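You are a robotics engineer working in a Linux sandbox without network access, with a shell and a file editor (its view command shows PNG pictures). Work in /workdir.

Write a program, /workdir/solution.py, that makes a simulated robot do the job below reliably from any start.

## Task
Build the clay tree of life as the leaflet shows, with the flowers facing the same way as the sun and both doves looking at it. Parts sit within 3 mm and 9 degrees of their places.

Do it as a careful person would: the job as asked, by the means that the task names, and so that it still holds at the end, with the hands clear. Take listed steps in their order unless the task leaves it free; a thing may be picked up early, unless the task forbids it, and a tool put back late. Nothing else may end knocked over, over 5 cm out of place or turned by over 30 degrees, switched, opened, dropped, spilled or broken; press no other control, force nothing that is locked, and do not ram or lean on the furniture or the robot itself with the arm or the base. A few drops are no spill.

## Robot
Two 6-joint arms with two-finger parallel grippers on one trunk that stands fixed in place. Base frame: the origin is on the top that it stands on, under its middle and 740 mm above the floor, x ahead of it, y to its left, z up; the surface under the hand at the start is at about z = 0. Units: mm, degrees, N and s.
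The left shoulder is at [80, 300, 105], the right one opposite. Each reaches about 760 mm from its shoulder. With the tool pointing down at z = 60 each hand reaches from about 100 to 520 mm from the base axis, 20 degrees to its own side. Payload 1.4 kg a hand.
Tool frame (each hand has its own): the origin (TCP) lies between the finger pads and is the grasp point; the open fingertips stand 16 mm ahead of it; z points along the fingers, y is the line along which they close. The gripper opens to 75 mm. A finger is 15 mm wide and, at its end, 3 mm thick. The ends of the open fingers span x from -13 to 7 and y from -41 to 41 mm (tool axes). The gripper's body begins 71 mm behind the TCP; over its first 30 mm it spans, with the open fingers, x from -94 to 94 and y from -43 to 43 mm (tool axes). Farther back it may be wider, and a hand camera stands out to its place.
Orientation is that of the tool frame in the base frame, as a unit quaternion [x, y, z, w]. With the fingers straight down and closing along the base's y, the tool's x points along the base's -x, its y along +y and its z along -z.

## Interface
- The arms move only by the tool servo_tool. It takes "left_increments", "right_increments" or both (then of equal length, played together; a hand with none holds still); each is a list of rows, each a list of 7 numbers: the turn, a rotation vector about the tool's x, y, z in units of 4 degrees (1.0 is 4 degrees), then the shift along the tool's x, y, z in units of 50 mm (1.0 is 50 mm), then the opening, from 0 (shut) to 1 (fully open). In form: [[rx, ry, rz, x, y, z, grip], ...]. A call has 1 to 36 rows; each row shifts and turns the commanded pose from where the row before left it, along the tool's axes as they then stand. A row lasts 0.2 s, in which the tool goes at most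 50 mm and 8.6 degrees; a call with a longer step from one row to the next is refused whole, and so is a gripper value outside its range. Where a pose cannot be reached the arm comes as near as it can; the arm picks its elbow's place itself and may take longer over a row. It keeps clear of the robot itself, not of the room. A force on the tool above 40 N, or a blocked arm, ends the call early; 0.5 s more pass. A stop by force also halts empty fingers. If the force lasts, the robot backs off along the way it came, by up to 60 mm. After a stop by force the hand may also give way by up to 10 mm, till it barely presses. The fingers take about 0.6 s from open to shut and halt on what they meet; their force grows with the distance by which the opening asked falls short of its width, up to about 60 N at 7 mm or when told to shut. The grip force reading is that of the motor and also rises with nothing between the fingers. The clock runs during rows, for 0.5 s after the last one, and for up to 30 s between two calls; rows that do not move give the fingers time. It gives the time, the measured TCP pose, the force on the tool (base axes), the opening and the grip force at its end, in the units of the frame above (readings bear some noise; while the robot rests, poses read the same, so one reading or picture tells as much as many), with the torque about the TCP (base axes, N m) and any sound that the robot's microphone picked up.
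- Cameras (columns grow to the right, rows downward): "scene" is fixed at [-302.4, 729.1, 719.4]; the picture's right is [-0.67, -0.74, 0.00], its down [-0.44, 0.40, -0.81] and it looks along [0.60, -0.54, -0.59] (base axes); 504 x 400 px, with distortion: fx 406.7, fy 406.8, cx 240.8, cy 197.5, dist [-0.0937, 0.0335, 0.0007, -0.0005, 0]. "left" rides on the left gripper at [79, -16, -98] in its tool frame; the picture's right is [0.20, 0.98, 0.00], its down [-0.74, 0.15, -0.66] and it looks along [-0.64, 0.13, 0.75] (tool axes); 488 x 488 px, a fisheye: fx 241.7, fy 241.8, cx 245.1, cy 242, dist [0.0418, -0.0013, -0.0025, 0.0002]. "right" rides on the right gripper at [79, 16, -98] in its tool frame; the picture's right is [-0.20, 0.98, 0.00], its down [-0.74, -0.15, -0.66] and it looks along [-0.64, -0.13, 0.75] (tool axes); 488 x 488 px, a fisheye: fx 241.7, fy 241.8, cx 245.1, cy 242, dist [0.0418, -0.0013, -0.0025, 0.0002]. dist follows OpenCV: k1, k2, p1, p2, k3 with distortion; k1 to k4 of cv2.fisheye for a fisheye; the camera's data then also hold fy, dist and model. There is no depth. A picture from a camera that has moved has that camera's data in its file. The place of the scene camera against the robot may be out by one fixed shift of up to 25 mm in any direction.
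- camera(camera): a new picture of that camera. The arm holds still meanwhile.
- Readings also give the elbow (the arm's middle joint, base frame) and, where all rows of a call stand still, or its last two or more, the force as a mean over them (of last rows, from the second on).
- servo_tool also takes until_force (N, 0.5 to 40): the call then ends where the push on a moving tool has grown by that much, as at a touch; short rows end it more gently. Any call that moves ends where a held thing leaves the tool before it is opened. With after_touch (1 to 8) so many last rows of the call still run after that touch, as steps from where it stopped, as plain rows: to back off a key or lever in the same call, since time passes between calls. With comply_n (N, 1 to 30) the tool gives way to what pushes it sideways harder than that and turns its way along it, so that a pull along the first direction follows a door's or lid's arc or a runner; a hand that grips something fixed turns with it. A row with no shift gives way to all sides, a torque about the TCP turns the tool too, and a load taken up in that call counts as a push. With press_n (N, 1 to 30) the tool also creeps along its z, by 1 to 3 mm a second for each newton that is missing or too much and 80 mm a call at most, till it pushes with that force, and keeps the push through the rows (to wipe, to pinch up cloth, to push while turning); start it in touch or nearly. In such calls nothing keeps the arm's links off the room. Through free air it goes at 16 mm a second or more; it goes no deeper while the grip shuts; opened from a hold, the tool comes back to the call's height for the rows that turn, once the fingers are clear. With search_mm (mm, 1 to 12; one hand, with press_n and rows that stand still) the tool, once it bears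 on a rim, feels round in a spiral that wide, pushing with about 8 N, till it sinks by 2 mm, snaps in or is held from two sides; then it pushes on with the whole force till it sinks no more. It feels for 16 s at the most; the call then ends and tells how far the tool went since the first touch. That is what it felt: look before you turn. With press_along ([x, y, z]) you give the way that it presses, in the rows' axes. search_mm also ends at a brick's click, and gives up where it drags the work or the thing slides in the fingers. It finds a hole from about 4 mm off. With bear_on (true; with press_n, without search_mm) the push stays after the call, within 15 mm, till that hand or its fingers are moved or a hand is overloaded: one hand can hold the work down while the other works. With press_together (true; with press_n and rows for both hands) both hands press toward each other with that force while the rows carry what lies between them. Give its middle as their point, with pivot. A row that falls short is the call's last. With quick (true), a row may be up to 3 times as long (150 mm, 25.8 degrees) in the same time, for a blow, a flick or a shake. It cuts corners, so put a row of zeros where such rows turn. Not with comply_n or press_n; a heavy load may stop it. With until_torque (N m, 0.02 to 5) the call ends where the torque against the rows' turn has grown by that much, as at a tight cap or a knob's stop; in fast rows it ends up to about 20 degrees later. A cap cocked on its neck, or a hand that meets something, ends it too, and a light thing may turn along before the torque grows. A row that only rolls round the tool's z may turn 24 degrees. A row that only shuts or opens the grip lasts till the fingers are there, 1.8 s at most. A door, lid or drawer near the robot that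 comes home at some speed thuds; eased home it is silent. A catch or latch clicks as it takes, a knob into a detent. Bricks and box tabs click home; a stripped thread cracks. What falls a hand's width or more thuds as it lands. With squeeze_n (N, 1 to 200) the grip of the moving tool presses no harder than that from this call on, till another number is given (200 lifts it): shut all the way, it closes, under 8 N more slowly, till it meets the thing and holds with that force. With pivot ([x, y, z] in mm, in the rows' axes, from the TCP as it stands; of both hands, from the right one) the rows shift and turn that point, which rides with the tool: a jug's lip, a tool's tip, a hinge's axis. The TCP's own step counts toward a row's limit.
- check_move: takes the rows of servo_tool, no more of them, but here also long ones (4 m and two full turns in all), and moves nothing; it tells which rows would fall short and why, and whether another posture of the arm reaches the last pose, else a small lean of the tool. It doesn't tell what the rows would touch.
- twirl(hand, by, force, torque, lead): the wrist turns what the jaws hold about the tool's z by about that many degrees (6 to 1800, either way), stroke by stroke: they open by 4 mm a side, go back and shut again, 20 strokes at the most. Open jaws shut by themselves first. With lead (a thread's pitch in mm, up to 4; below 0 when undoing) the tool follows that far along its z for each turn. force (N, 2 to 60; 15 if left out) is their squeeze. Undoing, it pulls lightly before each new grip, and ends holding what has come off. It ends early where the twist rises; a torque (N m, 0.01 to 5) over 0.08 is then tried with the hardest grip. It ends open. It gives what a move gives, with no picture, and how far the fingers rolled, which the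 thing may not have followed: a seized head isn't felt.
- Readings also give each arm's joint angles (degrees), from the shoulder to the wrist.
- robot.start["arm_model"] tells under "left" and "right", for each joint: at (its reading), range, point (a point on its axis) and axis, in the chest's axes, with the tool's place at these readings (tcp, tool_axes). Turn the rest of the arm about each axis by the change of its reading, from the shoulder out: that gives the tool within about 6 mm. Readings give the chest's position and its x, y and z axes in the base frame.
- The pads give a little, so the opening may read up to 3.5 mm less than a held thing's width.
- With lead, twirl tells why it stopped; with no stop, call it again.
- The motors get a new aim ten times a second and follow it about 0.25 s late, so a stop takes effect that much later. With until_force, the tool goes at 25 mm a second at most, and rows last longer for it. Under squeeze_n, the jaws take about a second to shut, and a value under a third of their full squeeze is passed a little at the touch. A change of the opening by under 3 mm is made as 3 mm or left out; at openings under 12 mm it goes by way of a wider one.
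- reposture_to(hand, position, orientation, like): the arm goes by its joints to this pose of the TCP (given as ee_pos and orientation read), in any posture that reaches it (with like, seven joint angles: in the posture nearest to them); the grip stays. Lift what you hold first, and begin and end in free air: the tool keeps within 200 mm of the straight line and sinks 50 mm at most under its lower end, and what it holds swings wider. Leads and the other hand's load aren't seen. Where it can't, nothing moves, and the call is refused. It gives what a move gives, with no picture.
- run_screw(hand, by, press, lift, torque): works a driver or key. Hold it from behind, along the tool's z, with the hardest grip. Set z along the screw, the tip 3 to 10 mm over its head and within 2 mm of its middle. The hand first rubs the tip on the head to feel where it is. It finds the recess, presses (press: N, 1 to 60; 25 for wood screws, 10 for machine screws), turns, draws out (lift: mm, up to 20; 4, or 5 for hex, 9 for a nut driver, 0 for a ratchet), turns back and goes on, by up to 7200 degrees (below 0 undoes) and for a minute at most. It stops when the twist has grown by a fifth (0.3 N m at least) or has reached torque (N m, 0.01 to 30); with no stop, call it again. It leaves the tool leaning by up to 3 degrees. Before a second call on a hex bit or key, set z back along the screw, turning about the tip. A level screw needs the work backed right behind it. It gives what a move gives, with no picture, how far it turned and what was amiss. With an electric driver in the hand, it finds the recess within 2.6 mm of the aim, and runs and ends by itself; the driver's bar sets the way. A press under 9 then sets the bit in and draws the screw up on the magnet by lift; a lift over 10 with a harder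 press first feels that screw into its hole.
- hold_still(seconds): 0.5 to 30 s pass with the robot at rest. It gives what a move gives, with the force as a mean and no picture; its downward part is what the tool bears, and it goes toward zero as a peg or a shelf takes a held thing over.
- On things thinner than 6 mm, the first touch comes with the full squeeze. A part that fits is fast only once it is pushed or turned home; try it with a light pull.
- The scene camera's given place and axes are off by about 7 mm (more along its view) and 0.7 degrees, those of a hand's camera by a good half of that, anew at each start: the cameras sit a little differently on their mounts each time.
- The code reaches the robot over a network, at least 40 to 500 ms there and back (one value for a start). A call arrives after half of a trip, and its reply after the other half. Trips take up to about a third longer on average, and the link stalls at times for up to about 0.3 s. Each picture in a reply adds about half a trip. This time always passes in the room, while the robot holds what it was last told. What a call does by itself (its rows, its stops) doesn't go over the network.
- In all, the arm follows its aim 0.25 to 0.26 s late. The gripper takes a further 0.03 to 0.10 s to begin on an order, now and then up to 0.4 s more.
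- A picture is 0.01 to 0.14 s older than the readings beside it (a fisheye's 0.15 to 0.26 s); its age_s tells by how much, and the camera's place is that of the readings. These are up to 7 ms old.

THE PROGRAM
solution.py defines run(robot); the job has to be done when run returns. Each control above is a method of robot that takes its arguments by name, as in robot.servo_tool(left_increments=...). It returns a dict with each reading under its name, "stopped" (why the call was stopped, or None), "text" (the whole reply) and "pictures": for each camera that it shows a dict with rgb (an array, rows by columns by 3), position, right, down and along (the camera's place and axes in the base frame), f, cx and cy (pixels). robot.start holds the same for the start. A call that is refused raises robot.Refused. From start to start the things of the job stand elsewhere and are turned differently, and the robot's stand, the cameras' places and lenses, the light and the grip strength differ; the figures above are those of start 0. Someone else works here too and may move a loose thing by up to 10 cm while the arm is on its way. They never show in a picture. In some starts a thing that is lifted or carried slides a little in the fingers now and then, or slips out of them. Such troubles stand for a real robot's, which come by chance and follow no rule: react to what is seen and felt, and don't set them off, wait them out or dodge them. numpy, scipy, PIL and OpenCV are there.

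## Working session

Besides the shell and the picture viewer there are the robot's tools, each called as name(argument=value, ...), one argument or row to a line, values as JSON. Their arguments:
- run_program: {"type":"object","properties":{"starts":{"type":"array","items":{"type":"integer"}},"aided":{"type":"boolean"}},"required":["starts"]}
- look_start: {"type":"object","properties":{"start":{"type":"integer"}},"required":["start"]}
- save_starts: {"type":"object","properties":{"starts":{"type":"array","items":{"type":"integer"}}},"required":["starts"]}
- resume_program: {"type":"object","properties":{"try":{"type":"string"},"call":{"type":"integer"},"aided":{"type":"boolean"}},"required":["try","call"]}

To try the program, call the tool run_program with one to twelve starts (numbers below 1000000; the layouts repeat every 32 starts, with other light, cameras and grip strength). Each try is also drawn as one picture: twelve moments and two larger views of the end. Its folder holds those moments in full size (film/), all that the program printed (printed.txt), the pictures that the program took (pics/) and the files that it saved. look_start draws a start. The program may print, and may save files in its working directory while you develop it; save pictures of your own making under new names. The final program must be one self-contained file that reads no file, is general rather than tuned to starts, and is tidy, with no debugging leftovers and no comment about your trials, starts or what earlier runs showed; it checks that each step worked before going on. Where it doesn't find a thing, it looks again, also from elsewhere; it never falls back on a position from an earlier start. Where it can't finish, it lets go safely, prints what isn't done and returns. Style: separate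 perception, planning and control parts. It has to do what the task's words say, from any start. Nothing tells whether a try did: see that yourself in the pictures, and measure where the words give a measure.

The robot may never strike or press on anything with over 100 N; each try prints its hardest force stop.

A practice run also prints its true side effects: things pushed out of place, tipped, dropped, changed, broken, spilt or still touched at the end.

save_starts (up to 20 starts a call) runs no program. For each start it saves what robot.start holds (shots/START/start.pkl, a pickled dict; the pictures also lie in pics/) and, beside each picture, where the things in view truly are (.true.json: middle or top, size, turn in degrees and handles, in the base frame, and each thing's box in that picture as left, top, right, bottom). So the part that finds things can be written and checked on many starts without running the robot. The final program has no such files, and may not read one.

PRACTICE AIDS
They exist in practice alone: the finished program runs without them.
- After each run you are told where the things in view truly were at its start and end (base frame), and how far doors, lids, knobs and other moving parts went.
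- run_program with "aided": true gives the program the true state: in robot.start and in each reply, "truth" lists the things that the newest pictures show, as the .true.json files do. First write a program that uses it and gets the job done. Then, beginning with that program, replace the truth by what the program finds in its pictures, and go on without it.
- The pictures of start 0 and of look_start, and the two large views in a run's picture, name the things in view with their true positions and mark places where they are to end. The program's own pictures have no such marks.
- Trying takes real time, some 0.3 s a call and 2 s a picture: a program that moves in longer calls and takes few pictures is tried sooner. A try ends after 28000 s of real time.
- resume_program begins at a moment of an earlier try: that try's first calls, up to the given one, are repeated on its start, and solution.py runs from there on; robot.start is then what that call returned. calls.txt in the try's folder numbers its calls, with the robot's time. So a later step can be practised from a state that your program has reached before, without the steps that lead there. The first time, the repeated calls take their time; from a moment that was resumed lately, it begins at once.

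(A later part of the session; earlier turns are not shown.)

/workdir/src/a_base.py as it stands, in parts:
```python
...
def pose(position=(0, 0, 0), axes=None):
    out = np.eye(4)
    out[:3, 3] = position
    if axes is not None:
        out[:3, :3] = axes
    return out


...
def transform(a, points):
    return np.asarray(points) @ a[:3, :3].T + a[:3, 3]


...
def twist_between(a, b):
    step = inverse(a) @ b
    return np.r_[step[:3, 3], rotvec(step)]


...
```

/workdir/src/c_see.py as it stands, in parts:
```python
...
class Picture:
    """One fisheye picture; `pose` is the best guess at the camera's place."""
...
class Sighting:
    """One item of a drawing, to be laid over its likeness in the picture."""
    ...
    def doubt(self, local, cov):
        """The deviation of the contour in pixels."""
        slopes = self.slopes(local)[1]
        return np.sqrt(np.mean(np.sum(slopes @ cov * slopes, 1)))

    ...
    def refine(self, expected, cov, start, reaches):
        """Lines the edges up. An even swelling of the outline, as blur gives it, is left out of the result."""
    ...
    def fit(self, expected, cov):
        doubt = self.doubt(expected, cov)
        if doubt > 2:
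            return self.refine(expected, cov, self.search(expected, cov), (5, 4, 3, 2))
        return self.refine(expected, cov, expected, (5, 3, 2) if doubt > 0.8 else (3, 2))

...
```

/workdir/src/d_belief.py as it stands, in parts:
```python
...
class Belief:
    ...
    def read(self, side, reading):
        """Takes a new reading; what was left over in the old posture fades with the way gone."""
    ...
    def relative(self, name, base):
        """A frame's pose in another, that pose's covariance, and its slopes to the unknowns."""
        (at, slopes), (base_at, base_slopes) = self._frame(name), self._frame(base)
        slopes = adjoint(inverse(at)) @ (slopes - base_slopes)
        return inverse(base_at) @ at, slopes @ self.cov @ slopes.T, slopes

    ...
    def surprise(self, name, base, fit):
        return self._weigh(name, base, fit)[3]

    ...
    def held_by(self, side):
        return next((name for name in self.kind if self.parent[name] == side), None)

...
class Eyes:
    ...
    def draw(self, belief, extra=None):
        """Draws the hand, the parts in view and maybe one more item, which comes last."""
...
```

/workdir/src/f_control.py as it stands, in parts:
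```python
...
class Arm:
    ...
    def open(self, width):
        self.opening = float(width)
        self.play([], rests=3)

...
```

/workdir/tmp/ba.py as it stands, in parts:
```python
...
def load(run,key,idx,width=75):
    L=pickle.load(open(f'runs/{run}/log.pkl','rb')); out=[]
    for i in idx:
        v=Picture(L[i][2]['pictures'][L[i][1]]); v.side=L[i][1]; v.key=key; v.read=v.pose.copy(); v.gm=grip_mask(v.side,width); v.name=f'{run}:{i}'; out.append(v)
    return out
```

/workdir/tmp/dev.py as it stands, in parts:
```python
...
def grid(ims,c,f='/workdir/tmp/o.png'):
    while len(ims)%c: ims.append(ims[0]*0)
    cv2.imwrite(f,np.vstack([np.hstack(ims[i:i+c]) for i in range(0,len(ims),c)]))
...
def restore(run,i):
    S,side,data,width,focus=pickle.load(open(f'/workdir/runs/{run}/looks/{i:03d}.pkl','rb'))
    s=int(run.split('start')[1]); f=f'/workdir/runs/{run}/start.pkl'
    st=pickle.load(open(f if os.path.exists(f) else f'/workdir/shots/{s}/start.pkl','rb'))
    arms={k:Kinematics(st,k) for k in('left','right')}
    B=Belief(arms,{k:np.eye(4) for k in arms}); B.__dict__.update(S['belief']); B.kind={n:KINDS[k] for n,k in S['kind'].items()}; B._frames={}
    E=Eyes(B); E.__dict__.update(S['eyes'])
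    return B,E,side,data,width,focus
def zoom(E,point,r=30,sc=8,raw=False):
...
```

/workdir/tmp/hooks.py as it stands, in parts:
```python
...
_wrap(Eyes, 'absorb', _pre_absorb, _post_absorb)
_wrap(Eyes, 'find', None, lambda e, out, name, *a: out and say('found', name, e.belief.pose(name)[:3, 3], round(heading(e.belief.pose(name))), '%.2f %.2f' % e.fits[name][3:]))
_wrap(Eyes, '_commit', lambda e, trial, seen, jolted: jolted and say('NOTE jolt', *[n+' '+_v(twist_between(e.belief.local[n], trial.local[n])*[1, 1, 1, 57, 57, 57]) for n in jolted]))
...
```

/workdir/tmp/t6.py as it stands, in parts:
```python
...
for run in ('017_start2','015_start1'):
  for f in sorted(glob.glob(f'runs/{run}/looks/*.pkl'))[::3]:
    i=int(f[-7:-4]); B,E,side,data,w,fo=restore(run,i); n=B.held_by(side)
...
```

```bash
cd /workdir; cat tmp/dev.py tmp/z2.py tmp/t7.py tmp/s.py tmp/ed.py; ls runs | tail -15; nproc
```

```text
import sys,pickle,time,json,glob,os
for f in sorted(glob.glob('/workdir/src/*.py')): exec(compile(open(f).read(),f,'exec'))
np.set_printoptions(precision=2,suppress=True,linewidth=170)
def rd(r,s): return pose(r[s+'_ee_pos'],Rotation.from_quat(r[s+'_orientation']).as_matrix())
def overlay(eyes,sc=2,gam=0.8):
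    names,d=eyes.draw(eyes.belief); p=eyes.picture
    im=cv2.resize((255*(p.rgb[:,:,::-1]/255)**gam).astype(np.uint8),None,fx=sc,fy=sc,interpolation=cv2.INTER_CUBIC)
    for i,n in enumerate(names):
        c=d.contour(i,1.5 if sc>2 else 2.5)
        for q in p.pixels(transform(d.local[i],c.points)): cv2.circle(im,tuple(np.int32(((q+.5)*sc-.5)*16)),10 if sc<4 else 16,(0,255,0) if n in eyes.fits else (255,0,255),-1,cv2.LINE_AA,4)
    return im[::-1,::-1]
def grid(ims,c,f='/workdir/tmp/o.png'):
    while len(ims)%c: ims.append(ims[0]*0)
    cv2.imwrite(f,np.vstack([np.hstack(ims[i:i+c]) for i in range(0,len(ims),c)]))
def short(n): return ''.join(w[:2] for w in n.split())
def restore(run,i):
    S,side,data,width,focus=pickle.load(open(f'/workdir/runs/{run}/looks/{i:03d}.pkl','rb'))
    s=int(run.split('start')[1]); f=f'/workdir/runs/{run}/start.pkl'
    st=pickle.load(open(f if os.path.exists(f) else f'/workdir/shots/{s}/start.pkl','rb'))
    arms={k:Kinematics(st,k) for k in('left','right')}
    B=Belief(arms,{k:np.eye(4) for k in arms}); B.__dict__.update(S['belief']); B.kind={n:KINDS[k] for n,k in S['kind'].items()}; B._frames={}
    E=Eyes(B); E.__dict__.update(S['eyes'])
    return B,E,side,data,width,focus
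def zoom(E,point,r=30,sc=8,raw=False):
    p=E.picture; names,d=E.draw(E.belief); c=np.int32(p.project(np.array(point,float))); c=np.clip(c,r,487-r)
    im=cv2.resize((255*(p.rgb[c[1]-r:c[1]+r,c[0]-r:c[0]+r,::-1]/255)**.8).astype(np.uint8),None,fx=sc,fy=sc,interpolation=cv2.INTER_CUBIC)
    if not raw:
      for i,n in enumerate(names):
        ct=d.contour(i,1.0); px=p.pixels(transform(d.local[i],ct.points))
        if not len(px): continue
        off,sure,_=match_contour(p,ct,px,2)
        for q,o,w in zip(px,off,sure): cv2.circle(im,tuple(np.int32(((q-c+r+.5)*sc-.5)*16)),18,(0,255,0) if abs(o)<.9 and w>.3 else (0,0,255) if w>.3 else (0,0,0),-1,cv2.LINE_AA,4)
    return im[::-1,::-1].copy()
exec(open('tmp/dev.py').read())
run=sys.argv[1]; ims=[]; raws=[]
for i in eval(sys.argv[2]):
    B,E,side,data,w,f=restore(run,i); E.absorb(side,data,w,f); n=B.held_by(side) or (f[0] if f else None)
    if len(sys.argv)>4: n=sys.argv[4]
    r=int(sys.argv[3]); pt=transform(B.pose(n),(0,0,8)); print(i,n,B.local[n][:3,3],E.fits[n][3:] if n in E.fits else None)
    ims.append(zoom(E,pt,r,240//r)); raws.append(zoom(E,pt,r,240//r,True))
grid(raws+ims,len(ims))
# slide detection: perturb the believed hold, see whether a picture puts it right
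exec(open('tmp/dev.py').read())
run=sys.argv[1]; rng=np.random.default_rng(1)
for i in eval(sys.argv[2]):
    B,E,side,data,w,fo=restore(run,i); n=B.held_by(side); E.absorb(side,data,w,fo); k=B.kind[n]
    def tip(B): return transform(B.local[n],(0,0,k.tip))
    t0=tip(B); e0=E.fits[n].edges if n in E.fits else 0; B0=restore(run,i)[0]; out=['%d %s e%.2f moved %.1f'%(i,n,e0,np.linalg.norm(t0-tip(B0)))]
    for mm,deg in ((1.5,0),(3,0),(6,0),(0,4),(0,-8),(3,5)):
        B,E,*_=restore(run,i); E.crisp[n]=e0; g=B.pose(side)[2,:3]*(1,0,1)
        B.local[n]=shift(*mm*g)@shift(z=6)@turn(y=deg)@shift(z=-6)@B.local[n]; B._frames={}; a=np.linalg.norm(tip(B)-t0)
        E.absorb(side,data,w,fo); out.append('%.1f>%.1f%s'%(a,np.linalg.norm(tip(B)-t0),'' if n in E.fits else '!'))
    print(*out)
import sys,re,glob
for pat in sys.argv[1:]:
  for d in sorted(glob.glob(f'/workdir/runs/{pat}*')):
    print('==',d.split('/')[-1]); cur=None
    def flush(c,n):
        if c: print(f"{c['n']:>4} {c['t']} | {n-c['n']} calls, tries {c['a']} Fmax {c['F']:.0f} | {' | '.join(c['x'])}")
    for l in open(d+'/log.txt'):
        m=re.match(r'(\d+) (.*)',l)
        if not m: print(l.rstrip()[:200]); continue
        n,t=int(m[1]),m[2]
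        if t.startswith('FILL'): flush(cur,n); cur=dict(n=n,t=t[5:].split('[')[0].strip(),a=0,F=0,x=[])
        elif cur is None:
            if 'TROUBLE' in t or 'REPLY' in t: print(l.rstrip()[:200])
        elif t.startswith('PLAN'): p=t.split('] ')[1].replace('yaw ','y').replace('pitch ','p').replace('spin ','s').replace('score ',''); cur['x'].append(('L ' if ' left ' in t else 'R ')+p)
        elif t=='line_up': cur['a']+=1
        elif t.startswith('PLACED'): cur['x'].append(re.sub(r' +',' ',t[t.index('['):]).replace('[ ','[').replace(' ]',']'))
        elif t.startswith(('TROUBLE','REPLY','found','forget','NOTE')): cur['x'].append(t[:150])
        else:
            m=re.search(r' F (\S+),(\S+),(\S+) ',t)
            if m: cur['F']=max(cur['F'],sum(float(v)**2 for v in m.groups())**.5)
    flush(cur,n)
class F:
    def __init__(s,p): s.p='/workdir/src/'+p if '/' not in p else '/workdir/'+p; s.s=open(s.p).read()
    def r(s,a,b,n=1):
        assert s.s.count(a)>=1,('missing',a)
        assert n==0 or s.s.count(a)==n,('count',s.s.count(a),a)
        s.s=s.s.replace(a,b); return s
    def cut(s,a,b,new):
        i=s.s.index(a); j=s.s.index(b,i+1) if b else len(s.s); s.s=s.s[:i]+new+s.s[j:]; return s
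    def w(s): open(s.p,'w').write(s.s)
018_start5
018_start6
019_start4
020_start0
020_start10
020_start11
020_start12
020_start13
020_start14
020_start15
020_start4
020_start5
020_start7
020_start8
020_start9
2
```

```bash
cd /workdir; for s in 0 9 5 8 13 14; do echo == $s; grep -n -A1 "NOTE jolt.*candle" runs/020_start$s/log.txt | cut -c1-200 | head -8; done
```

```text
== 0
366:279 NOTE jolt candle 2 9.4,11.0,-9.9,11.7,-9.8,0.3
367-279 look 59 r ca2:71/100 grbo1:61/82 inhand 14.3,-2.8,69.4
--
574:451 NOTE jolt candle 2 0.9,-0.8,12.6,1.7,7.5,0.3
575-451 look 93 r yefl1:75/80 tebo1:85/93 tip 2.8,2.5,24.7 lean -4.7,-5.6 yaw 0.2 inhand 6.9,0.0,24.9
--
728:576 NOTE jolt yellow flower 2 -0.4,-0.1,3.9,-4.7,0.2,-0.8 candle 2 0.8,0.3,14.9,4.0,3.9,0.4
729-576 look 117 l fo1:78/83 be2:90/99 
== 9
352:268 NOTE jolt candle 2 9.1,10.9,-9.9,12.6,-10.4,0.5
353-268 look 60 r ca2:43/99 grbo1:69/80 inhand 13.8,-2.4,69.1
--
482:376 NOTE jolt candle 2 -0.2,-0.1,1.8,3.8,-3.8,-0.4
483-376 look 81 l tebo1:81/91 fo1:80/80 tip 0.2,-0.1,-55.4 lean 0.2,-0.2 yaw -0.0 inhand 9.8,-60.5,31.3
--
688:542 NOTE jolt candle 2 0.3,0.0,8.3,1.2,1.8,0.6
689-542 look 117 l be2:90/97 fo1:75/78 tip -0.1,0.0,5.2 lean -0.3,0.2 yaw -0.1 inhand 4.5,0.2,27.1
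== 5
332:254 NOTE jolt candle 1 1.7,1.3,-14.1,2.7,-2.7,0.1
333-254 look 57 r ca1:75/99 grbo1:90/90 tip 1.0,2.9,11.1 lean -5.0,-8.6 yaw 15.5 inhand 38.6,-0.8,61.8
--
339:259 NOTE jolt candle 1 9.6,13.1,-3.9,11.9,-8.8,-0.2
340-259 look 58 r ca1:70/100 grbo1:92/91 tip 7.8,17.0,2.7 lean -8.8,-18.9 yaw 14.6 inhand 27.6,-2.7,74.6
== 8
335:254 NOTE jolt candle 2 5.9,14.7,-8.7,16.7,-6.7,-0.2
336-254 look 54 r ca2:63/98 grbo1:94/97 tip -0.3,14.6,13.4 lean -1.4,-19.1 yaw -0.2 inhand 27.0,-2.3,65.5
== 13
386:298 NOTE jolt candle 2 13.9,17.3,-7.2,18.7,-14.9,0.3
387-298 look 59 r ca2:66/97 grbo1:85/96 tip 8.5,20.9,1.0 lean -11.4,-24.4 yaw 15.4 inhand 26.1,-2.7,65.9
== 14
365:287 NOTE jolt candle 1 5.8,12.9,-7.3,15.1,-6.7,-0.3
366-287 look 57 r ca1:48/97 grbo1:93/94 tip 0.1,11.8,18.7 lean -0.9,-18.0 yaw -0.6 inhand 26.0,-2.6,61.9
```

```bash
cd /workdir; sed -n 335,385p runs/020_start0/log.txt | cut -c1-170; python tmp/z2.py 020_start0 "[57,58,59,60]" 80
```

```text
253    r lag 0.5,-0.3,-1.6 F -1,2,0 w 12.7 tip 1.0,2.0,4.3 lean -5.1,-5.2 yaw -0.1 
254    r lag 0.2,0.5,-1.2 F -1,-2,0 w 12.7 tip 1.2,1.0,1.3 lean -5.0,-4.9 yaw 0.1 
255    r lag -1.8,-2.6,-3.7 F 0,1,1 w 12.7 tip 0.1,-0.7,-2.0 lean -4.3,-4.4 yaw 0.4 
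256    r lag -1.8,-4.6,-3.3 F 0,3,1 w 12.7 tip -1.7,-0.3,-5.7 lean -4.3,-4.6 yaw 0.8 
257    r lag -0.8,-3.5,-5.6 F -1,-2,-1 w 12.7 tip -2.3,-1.0,-6.3 lean -2.0,-2.3 yaw 0.8 
258    r lag -1.0,-1.9,-3.9 F -1,-1,-1 w 12.7 tip -0.7,-0.7,-6.1 lean 0.2,0.0 yaw 0.9 
258 push_home
259    r lag -1.5,-4.3,-4.8 F 1,0,0 w 12.7 tip -2.0,-1.1,-9.0 lean 0.5,0.3 yaw 1.1 
260    r lag -1.4,-4.4,-6.2 F 0,2,1 w 12.7 tip -2.2,-1.0,-10.4 lean 0.6,0.3 yaw 1.1 
261    r lag -1.3,-4.4,-6.3 F 1,1,1 w 12.7 tip -2.3,-1.1,-11.7 lean 0.6,0.3 yaw 1.1 
262    r lag -1.0,-4.4,-5.5 F 0,-2,-0 w 12.7 tip -2.6,-1.1,-13.9 lean 0.6,0.3 yaw 1.1 
263    r lag -1.0,-4.8,-5.9 F -0,1,2 w 12.7 tip -2.6,-0.9,-15.8 lean 0.6,0.5 yaw 1.1 
264    r lag -1.3,-5.1,-6.2 F 1,2,4 w 12.7 tip -2.2,-0.5,-17.2 lean 0.5,0.3 yaw 1.0 
265    r lag -2.0,-5.4,-6.9 F 0,0,2 w 12.7 tip -1.1,-0.1,-18.0 lean 0.1,0.2 yaw 0.9 
266    r lag -0.3,-1.0,-2.0 F 1,1,1 w 12.7 tip -0.0,0.6,-16.8 lean -0.1,-0.4 yaw 0.8 
266 release
267    r 0 206.5,212.3,123.3 lag -0.3,-0.4,-2.6 F -1,-2,0 w 28.8 tip -0.1,-0.1,-16.3 lean -0.0,-0.2 yaw 0.7 
268    r 1 206.1,212.6,153.1 lag 0.2,-0.2,0.3 F 0,-2,-0 w 28.8 
269 look 55 r grbo1:89/96 ca1:93/99 
269 PLACED candle 1 [ 0.1 -0.1 -0.3] [ 0.2  0.  -0.1] holder [ 0.2 -0.1  0.2]
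269 FILL candle [   0.  -123.2   34. ] time 610.4
269 PLAN candle 2 right [ 0  0 56] yaw 60 pitch 25 spin 0 score -0.18
269 pick
271    r 38 384.8,-164.0,105.4 lag 1.3,2.4,-1.3 F -0,0,1 w 28.8 
272 look 56 r grbo1:67/88 ca2:83/100 
273    r 1 385.7,-160.9,84.7 lag 0.2,-0.6,-0.2 F 1,-1,1 w 28.8 
274 look 57 r ca2:95/100 grbo1:63/82 
275    r 1 385.4,-160.6,64.4 lag 0.1,-0.6,0.3 F 0,-0,0 w 28.8 
276 look 58 r ca2:84/100 grbo1:65/82 
277    r 0 385.8,-159.8,63.9 lag -0.2,-1.5,0.4 F 0,-0,0 w 12.9 
278    r 1 386.9,-160.3,94.4 lag -1.4,0.7,1.6 F 0,-0,-0 w 12.9 
279 NOTE jolt candle 2 9.4,11.0,-9.9,11.7,-9.8,0.3
279 look 59 r ca2:71/100 grbo1:61/82 inhand 14.3,-2.8,69.4
279 plug
280    r 19 210.3,-33.0,178.9 lag 0.4,-0.3,-0.7 F 0,-1,-1 w 12.9 tip 1.0,2.1,26.3 lean -4.9,-5.3 yaw 0.5 
281 look 60 r ca2:64/100 grbo1:80/90 tip -0.5,2.7,26.4 lean -4.5,-5.2 yaw 0.4 inhand 14.7,-2.5,69.3
281 line_up
282    r lag 1.4,0.5,-0.9 F 1,2,-0 w 12.7 tip -0.0,-0.0,6.1 lean -4.8,-4.3 yaw -0.3 
283    r lag -0.3,0.3,-0.1 F 1,1,2 w 12.7 tip 1.7,0.9,5.6 lean -4.8,-4.8 yaw -0.3 
284 look 61 r ca2:71/99 grbo1:81/90 tip 1.2,1.1,5.5 lean -4.7,-4.7 yaw -0.2 inhand 14.7,-2.4,69.2
284 lower
285    r lag -0.4,-0.1,0.3 F 1,1,0 w 12.7 tip 1.8,1.5,2.2 lean -4.9,-5.0 yaw -0.1 
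286    r lag -0.4,-0.2,-0.0 F 1,2,1 w 12.7 tip 1.9,1.4,-0.0 lean -5.0,-4.9 yaw -0.1 
287    r lag 0.4,0.1,0.7 F 1,2,-0 w 12.7 tip 1.1,1.4,-1.9 lean -5.0,-5.0 yaw 0.0 
288    r lag 0.5,0.3,0.4 F 0,1,1 w 12.7 tip 0.9,1.1,-2.8 lean -4.9,-5.0 yaw -0.0 
289    r lag 0.5,0.6,0.5 F 2,1,0 w 12.7 tip 0.9,0.9,-4.1 lean -4.9,-5.0 yaw -0.0 
290    r lag 0.4,0.8,0.6 F 0,2,0 w 12.7 tip 1.0,0.6,-5.4 lean -4.9,-5.0 yaw -0.0 
291    r lag -1.0,-0.9,-0.2 F -2,-2,-1 w 12.7 tip 2.0,1.7,-5.9 lean -0.8,-0.5 yaw -0.2 
291 push_home
292    r lag -0.4,-0.5,-1.2 F -0,0,0 w 12.7 tip 0.9,1.7,-6.3 lean -0.4,-0.4 yaw -0.1 
293    r lag -0.3,0.0,-1.4 F 1,0,-0 w 12.7 tip 0.8,1.4,-7.5 lean -0.4,-0.2 yaw -0.1 
57 candle 2 [ 387.54 -158.06    4.88] (np.float64(0.9471717177512243), np.float64(1.0))
58 candle 2 [ 387.47 -158.11    4.87] (np.float64(0.8369645114767554), np.float64(1.0))
59 candle 2 [14.35 -2.82 69.4 ] (np.float64(0.7078699090416988), np.float64(1.0))
60 candle 2 [14.67 -2.54 69.27] (np.float64(0.6404828611470824), np.float64(1.0))
```

View /workdir/tmp/o.png

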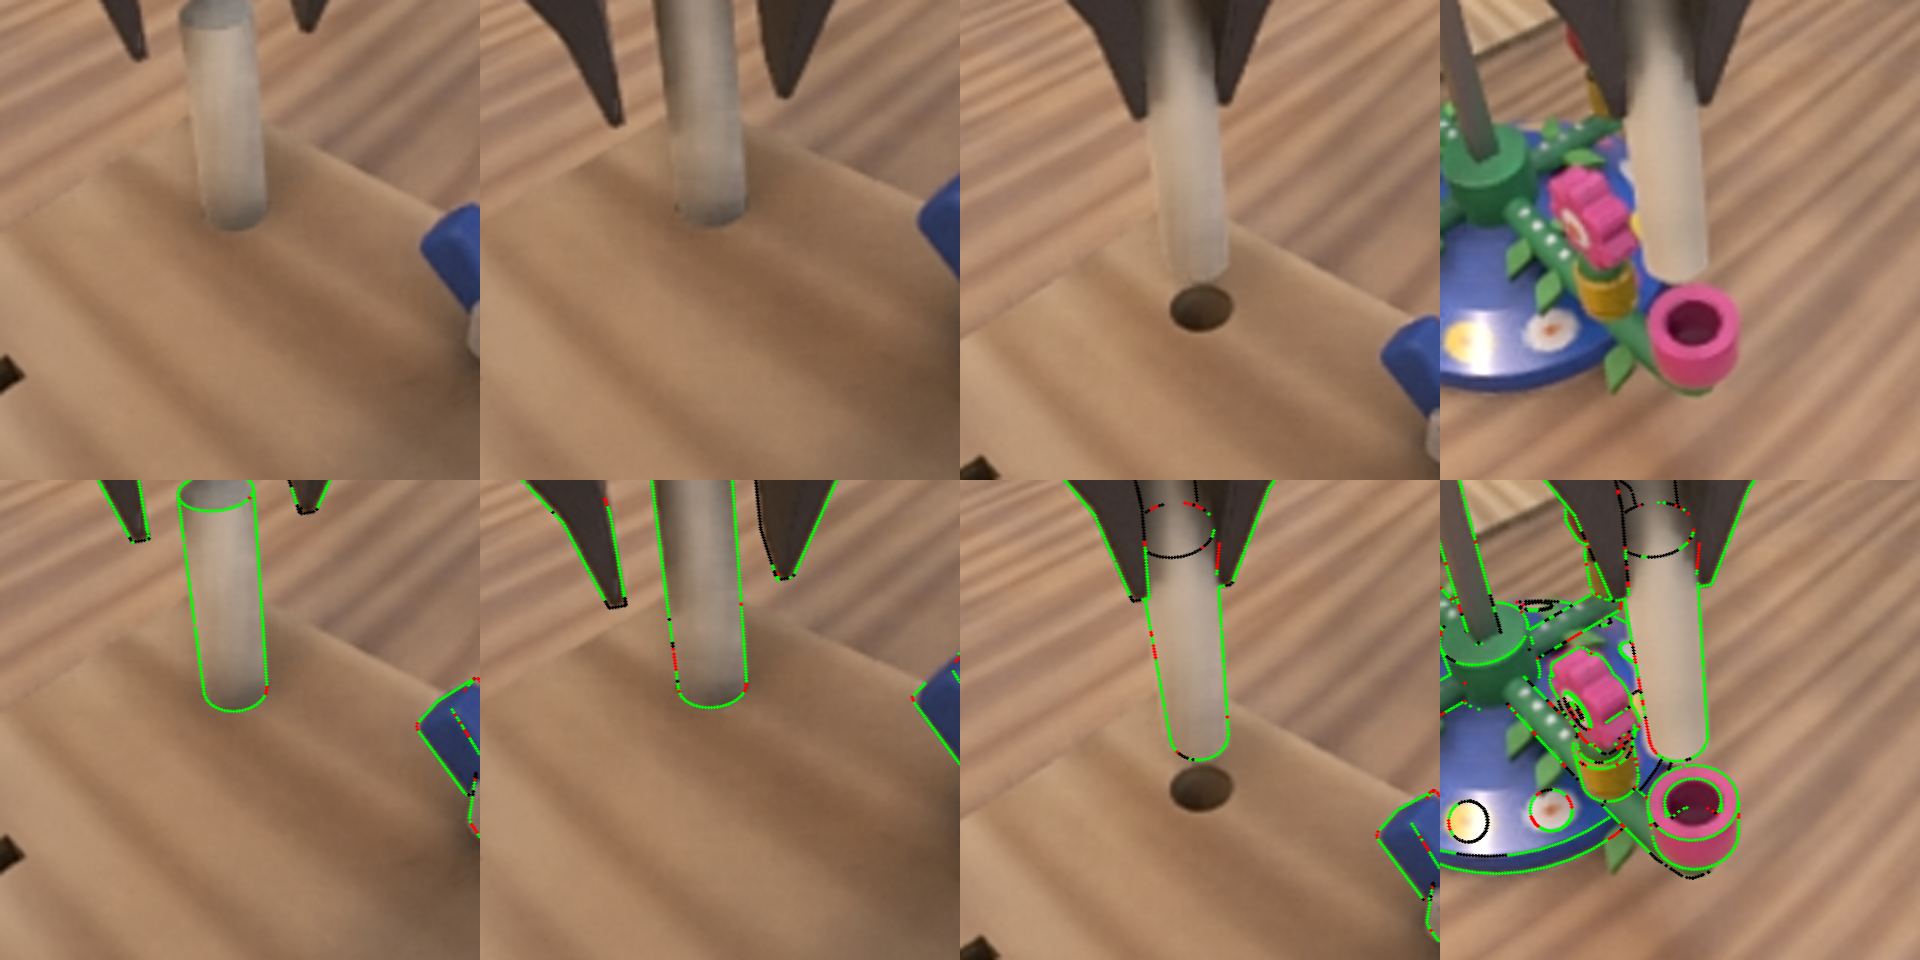

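```bash
cd /workdir; cat > tmp/t8.py <<'E'
exec(open('tmp/dev.py').read())
ims=[];raws=[]
for run,i in eval(sys.argv[1]):
    B,E,side,data,w,fo=restore(run,i); n=B.held_by(side) or fo[0]
    E.picture,E.side,E.width=Picture(data,E.cast[side]),side,w
    names,d=E.draw(B); s=Sighting(d,names.index(n)); ex,cov,_=B.relative(n,side+' camera')
    f=s.fit(ex,cov); print(run,i,n,'doubt %.1f'%s.doubt(ex,cov),'fit',twist_between(ex,f.local)*[1,1,1,57,57,57],'%.2f %.2f'%f[3:],'sur %.0f'%B.surprise(n,side+' camera',f),'crisp',E.crisp.get(n))
    f=s.refine(ex,cov,ex,(5,4,3,2)); print('   plain',twist_between(ex,f.local)*[1,1,1,57,57,57],'%.2f %.2f'%f[3:],'sur %.0f'%B.surprise(n,side+' camera',f))
    r=int(sys.argv[2]); pt=transform(B.pose(n),B.kind[n].middle); ims.append(zoom(E,pt,r,240//r)); raws.append(zoom(E,pt,r,240//r,True))
grid(raws+ims,len(ims))
E
python tmp/t8.py "[('020_start0',59),('020_start9',60),('020_start5',57),('020_start8',54)]" 120
```

```text
020_start0 59 candle 2 doubt 1.6 fit [ 0.63  0.41  1.54 -0.38 -0.36  0.04] 0.44 0.91 sur 5 crisp None
   plain [ 0.75  0.4   1.58 -0.41 -0.51  0.02] 0.44 0.91 sur 5
020_start9 60 candle 2 doubt 1.6 fit [ 0.46  0.29  1.22 -0.21 -0.34  0.  ] 0.28 0.92 sur 3 crisp None
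   plain [ 0.59  0.49  1.4  -0.07 -0.41  0.02] 0.39 0.92 sur 4
020_start5 57 candle 1 doubt 0.3 fit [ 0.18 -0.1   0.03  0.05 -0.15 -0.04] 0.55 0.90 sur 1 crisp 0.8068704975550417
   plain [ 0.17 -0.09  0.03  0.05 -0.14 -0.03] 0.55 0.90 sur 1
020_start8 54 candle 2 doubt 0.3 fit [-0.12  0.14 -0.    0.08  0.06  0.03] 0.51 0.87 sur 1 crisp 0.681612962662031
   plain [-0.12  0.15 -0.    0.08  0.05  0.03] 0.51 0.87 sur 1
```

View /workdir/tmp/o.png

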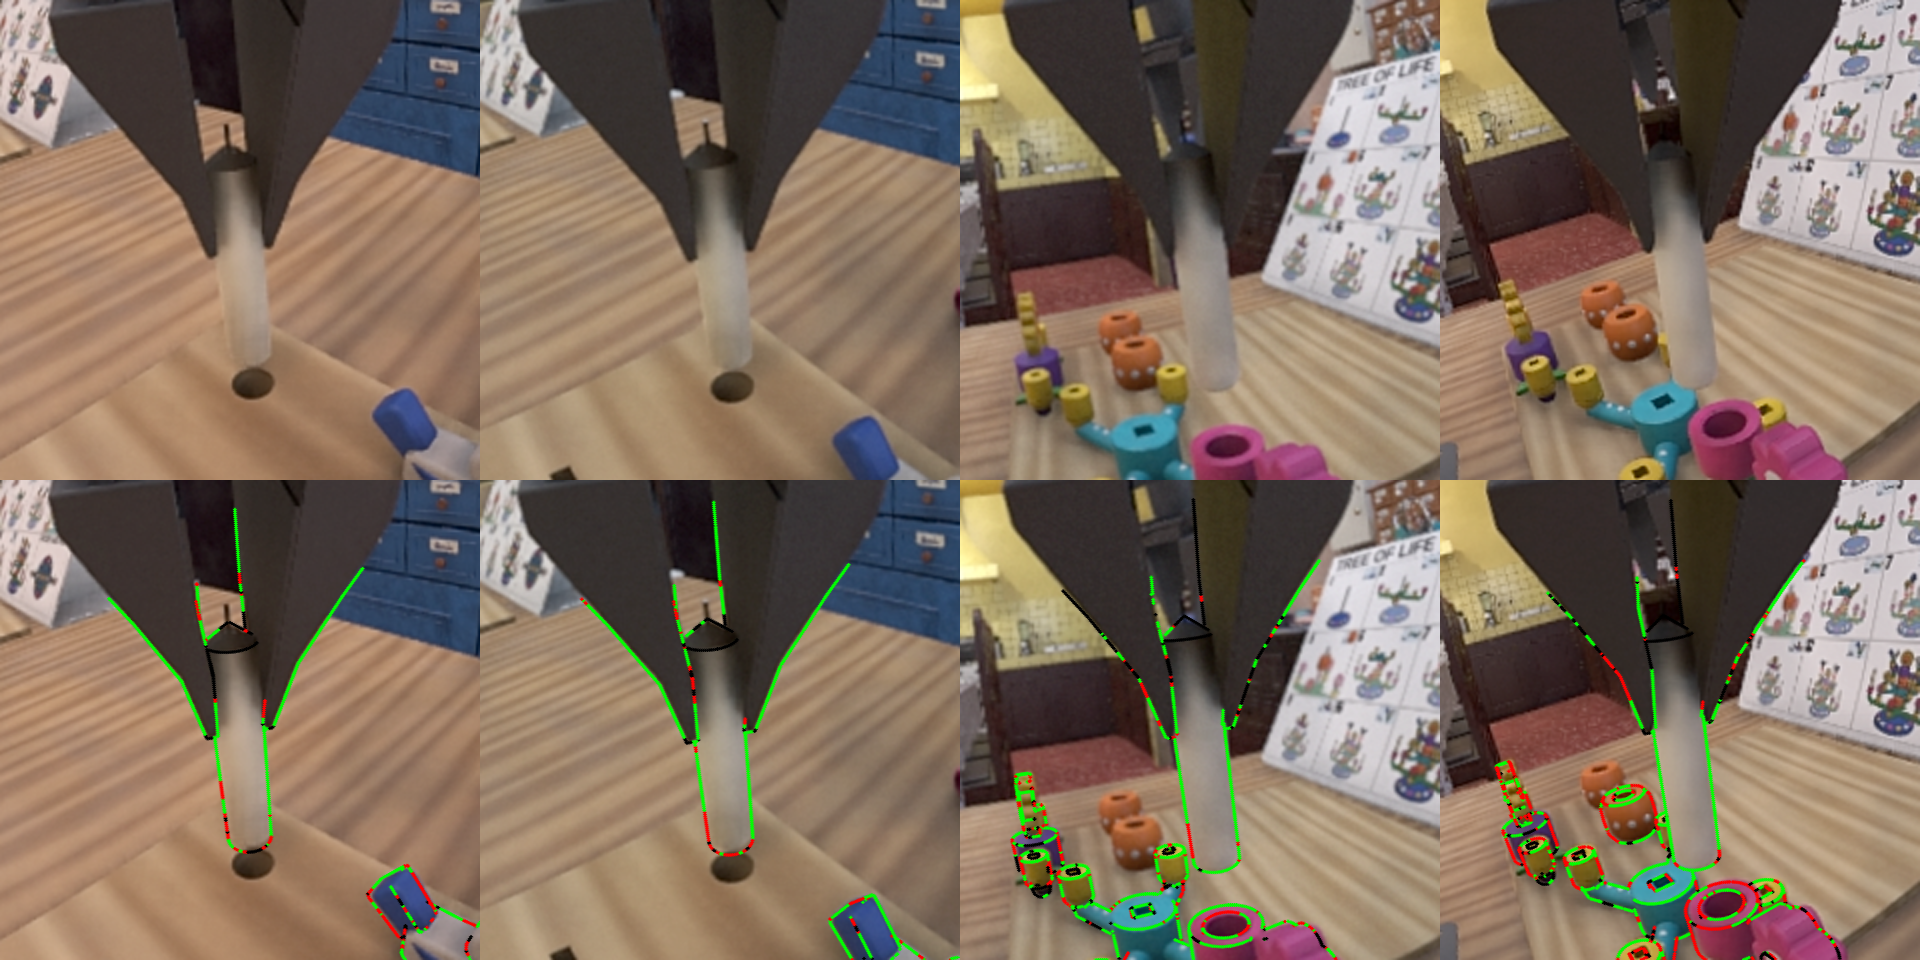

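```bash
cd /workdir; cat > tmp/t9.py <<'E'
# image motion of the held part between consecutive in-hand looks
exec(open('tmp/dev.py').read())
import re
def grad(p):
    t=p.tones*np.float32([0.6,1,1]); gx=cv2.Sobel(t,-1,1,0,ksize=3)/8; gy=cv2.Sobel(t,-1,0,1,ksize=3)/8
    m=np.sqrt((gx**2+gy**2).sum(-1,keepdims=True)); k=1/(m+0.04)
    return np.concatenate([gx*k,gy*k],-1).astype(np.float32)
for d in sorted(glob.glob('runs/'+sys.argv[1]+'*')):
    run=d.split('/')[1]; prev=None; n_pairs=0
    jol={int(m[2]):m[1] for m in re.finditer(r'NOTE jolt (.*)\n\d+ look (\d+)',open(d+'/log.txt').read())}
    for f in sorted(glob.glob(d+'/looks/*.pkl')):
        i=int(f[-7:-4]); S,side,data,w,fo=pickle.load(open(f,'rb'))
        n=next((n for n in S['kind'] if S['belief']['parent'][n]==side),None)
        if not n: prev=None; continue
        B,E,*_=restore(run,i); E.picture,E.side,E.width=Picture(data,E.cast[side]),side,w
        g=grad(E.picture)
        if prev and prev[0]==n:
            names,dr=E.draw(B); mask=(dr.item==names.index(n)).astype(np.uint8); mask=cv2.dilate(mask,np.ones((3,3)))>0
            ys,xs=np.nonzero(mask); a=prev[1][ys,xs]; R=10; sc=np.zeros((2*R+1,2*R+1))
            for dy in range(-R,R+1):
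                for dx in range(-R,R+1):
                    b=g[np.clip(ys+dy,0,487),np.clip(xs+dx,0,487)]; sc[dy+R,dx+R]=(a*b).sum()/np.sqrt((a*a).sum()*(b*b).sum())
            k=np.array(np.unravel_index(sc.argmax(),sc.shape))-R; n_pairs+=1
            if np.abs(k).max()>0 or (i in jol and n in jol[i]): print(run,i,n,'shift',k[::-1],'%.2f at0 %.2f'%(sc.max(),sc[R,R]),'w',prev[2],w,jol.get(i,''),flush=True)
        prev=n,g,w
    print(run,'pairs',n_pairs)
E
time python tmp/t9.py 020
```

```text
020_start0 53 candle 1 shift [-1  0] 0.52 at0 0.52 w 12.7 12.7 
020_start0 60 candle 2 shift [0 2] 0.79 at0 0.78 w 12.9 12.9 
020_start0 61 candle 2 shift [1 8] 0.79 at0 0.77 w 12.9 12.7 
020_start0 70 bead 1 shift [0 0] 0.77 at0 0.77 w 37.3 37.3 bead 1 0.8,-1.0,0.9,-1.8,-1.5,0.3
020_start0 pairs 44
020_start10 56 candle 1 shift [0 1] 0.74 at0 0.74 w 12.6 12.6 
020_start10 69 bead 1 shift [0 0] 0.78 at0 0.78 w 37.1 37.1 bead 1 2.1,-2.4,-1.2,-3.8,-3.5,-0.0
020_start10 pairs 45
020_start11 56 candle 2 shift [0 1] 0.70 at0 0.69 w 13.0 13.0 
020_start11 91 yellow flower 1 shift [-1 -7] 0.67 at0 0.12 w 11.2 11.2 yellow flower 1 0.3,1.9,-4.8,5.8,-0.7,-1.0
020_start11 129 crown 1 shift [ 2 -4] 0.34 at0 0.24 w 49.3 49.0 crown 1 1.2,3.6,-2.4,3.9,-1.1,0.2
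020_start11 pairs 48
020_start12 pairs 46
020_start13 28 apple 1 shift [-2  0] 0.44 at0 0.33 w 27.4 27.4 
020_start13 29 apple 1 shift [ 5 -4] 0.69 at0 0.32 w 27.4 27.4 
020_start13 30 apple 1 shift [-1  0] 0.81 at0 0.69 w 27.4 27.4 
020_start13 31 apple 1 shift [1 1] 0.19 at0 0.18 w 27.4 27.4 
020_start13 58 candle 2 shift [0 1] 0.50 at0 0.49 w 12.8 12.8 
020_start13 59 candle 2 shift [0 0] 0.75 at0 0.75 w 12.8 12.8 candle 2 13.9,17.3,-7.2,18.7,-14.9,0.3
020_start13 pairs 20
020_start14 57 candle 1 shift [1 3] 0.48 at0 0.46 w 12.9 12.9 candle 1 5.8,12.9,-7.3,15.1,-6.7,-0.3
020_start14 pairs 18
020_start15 53 candle 2 shift [0 3] 0.46 at0 0.43 w 12.8 12.8 
020_start15 88 yellow flower 2 shift [-1 -6] 0.73 at0 0.22 w 11.2 11.2 yellow flower 2 0.2,1.6,-4.0,5.0,-0.5,-0.8
020_start15 111 blue flower 1 shift [-1 -7] 0.65 at0 0.28 w 11.2 11.2 blue flower 1 -0.2,-1.2,-1.9,4.7,-0.7,0.3
020_start15 pairs 50
020_start4 47 pink flower 1 shift [ 0 -3] 0.73 at0 0.48 w 11.2 11.2 
020_start4 54 candle 1 shift [ 0 -1] 0.64 at0 0.64 w 12.6 12.6 
020_start4 61 candle 2 shift [0 1] 0.69 at0 0.69 w 12.6 12.6 
020_start4 68 bead 2 shift [0 1] 0.84 at0 0.76 w 37.8 37.4 
020_start4 pairs 50
020_start5 57 candle 1 shift [0 2] 0.58 at0 0.57 w 12.8 12.8 candle 1 1.7,1.3,-14.1,2.7,-2.7,0.1
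020_start5 58 candle 1 shift [1 8] 0.77 at0 0.66 w 12.8 12.8 candle 1 9.6,13.1,-3.9,11.9,-8.8,-0.2
020_start5 pairs 15
020_start7 pairs 21
020_start8 15 green bough 1 shift [ 3 -6] 0.68 at0 0.19 w 18.4 18.0 green bough 1 0.2,-0.3,-4.4,0.1,-0.4,0.3
020_start8 54 candle 2 shift [0 1] 0.64 at0 0.64 w 12.8 12.8 candle 2 5.9,14.7,-8.7,16.7,-6.7,-0.2
020_start8 pairs 15
020_start9 54 candle 1 shift [0 1] 0.52 at0 0.51 w 12.9 12.9 
020_start9 61 candle 2 shift [0 3] 0.79 at0 0.76 w 12.9 12.9 
020_start9 62 candle 2 shift [ 1 10] 0.80 at0 0.75 w 12.9 12.9 
020_start9 101 blue flower 1 shift [-1 -6] 0.79 at0 0.34 w 11.2 11.2 blue flower 1 0.0,0.6,-2.7,4.8,-0.5,-1.4 pink flower 2 0.3,0.0,0.6,0.2,1.8,3.0
020_start9 115 bead 2 shift [1 0] 0.66 at0 0.65 w 37.0 36.6 
020_start9 139 dove 1 shift [ 0 -7] 0.57 at0 0.11 w 12.2 12.2 dove 1 0.1,-0.8,-3.7,-1.5,-0.4,-0.1
020_start9 pairs 46
real	1m49.032s
user	1m43.212s
sys	0m2.567s
```

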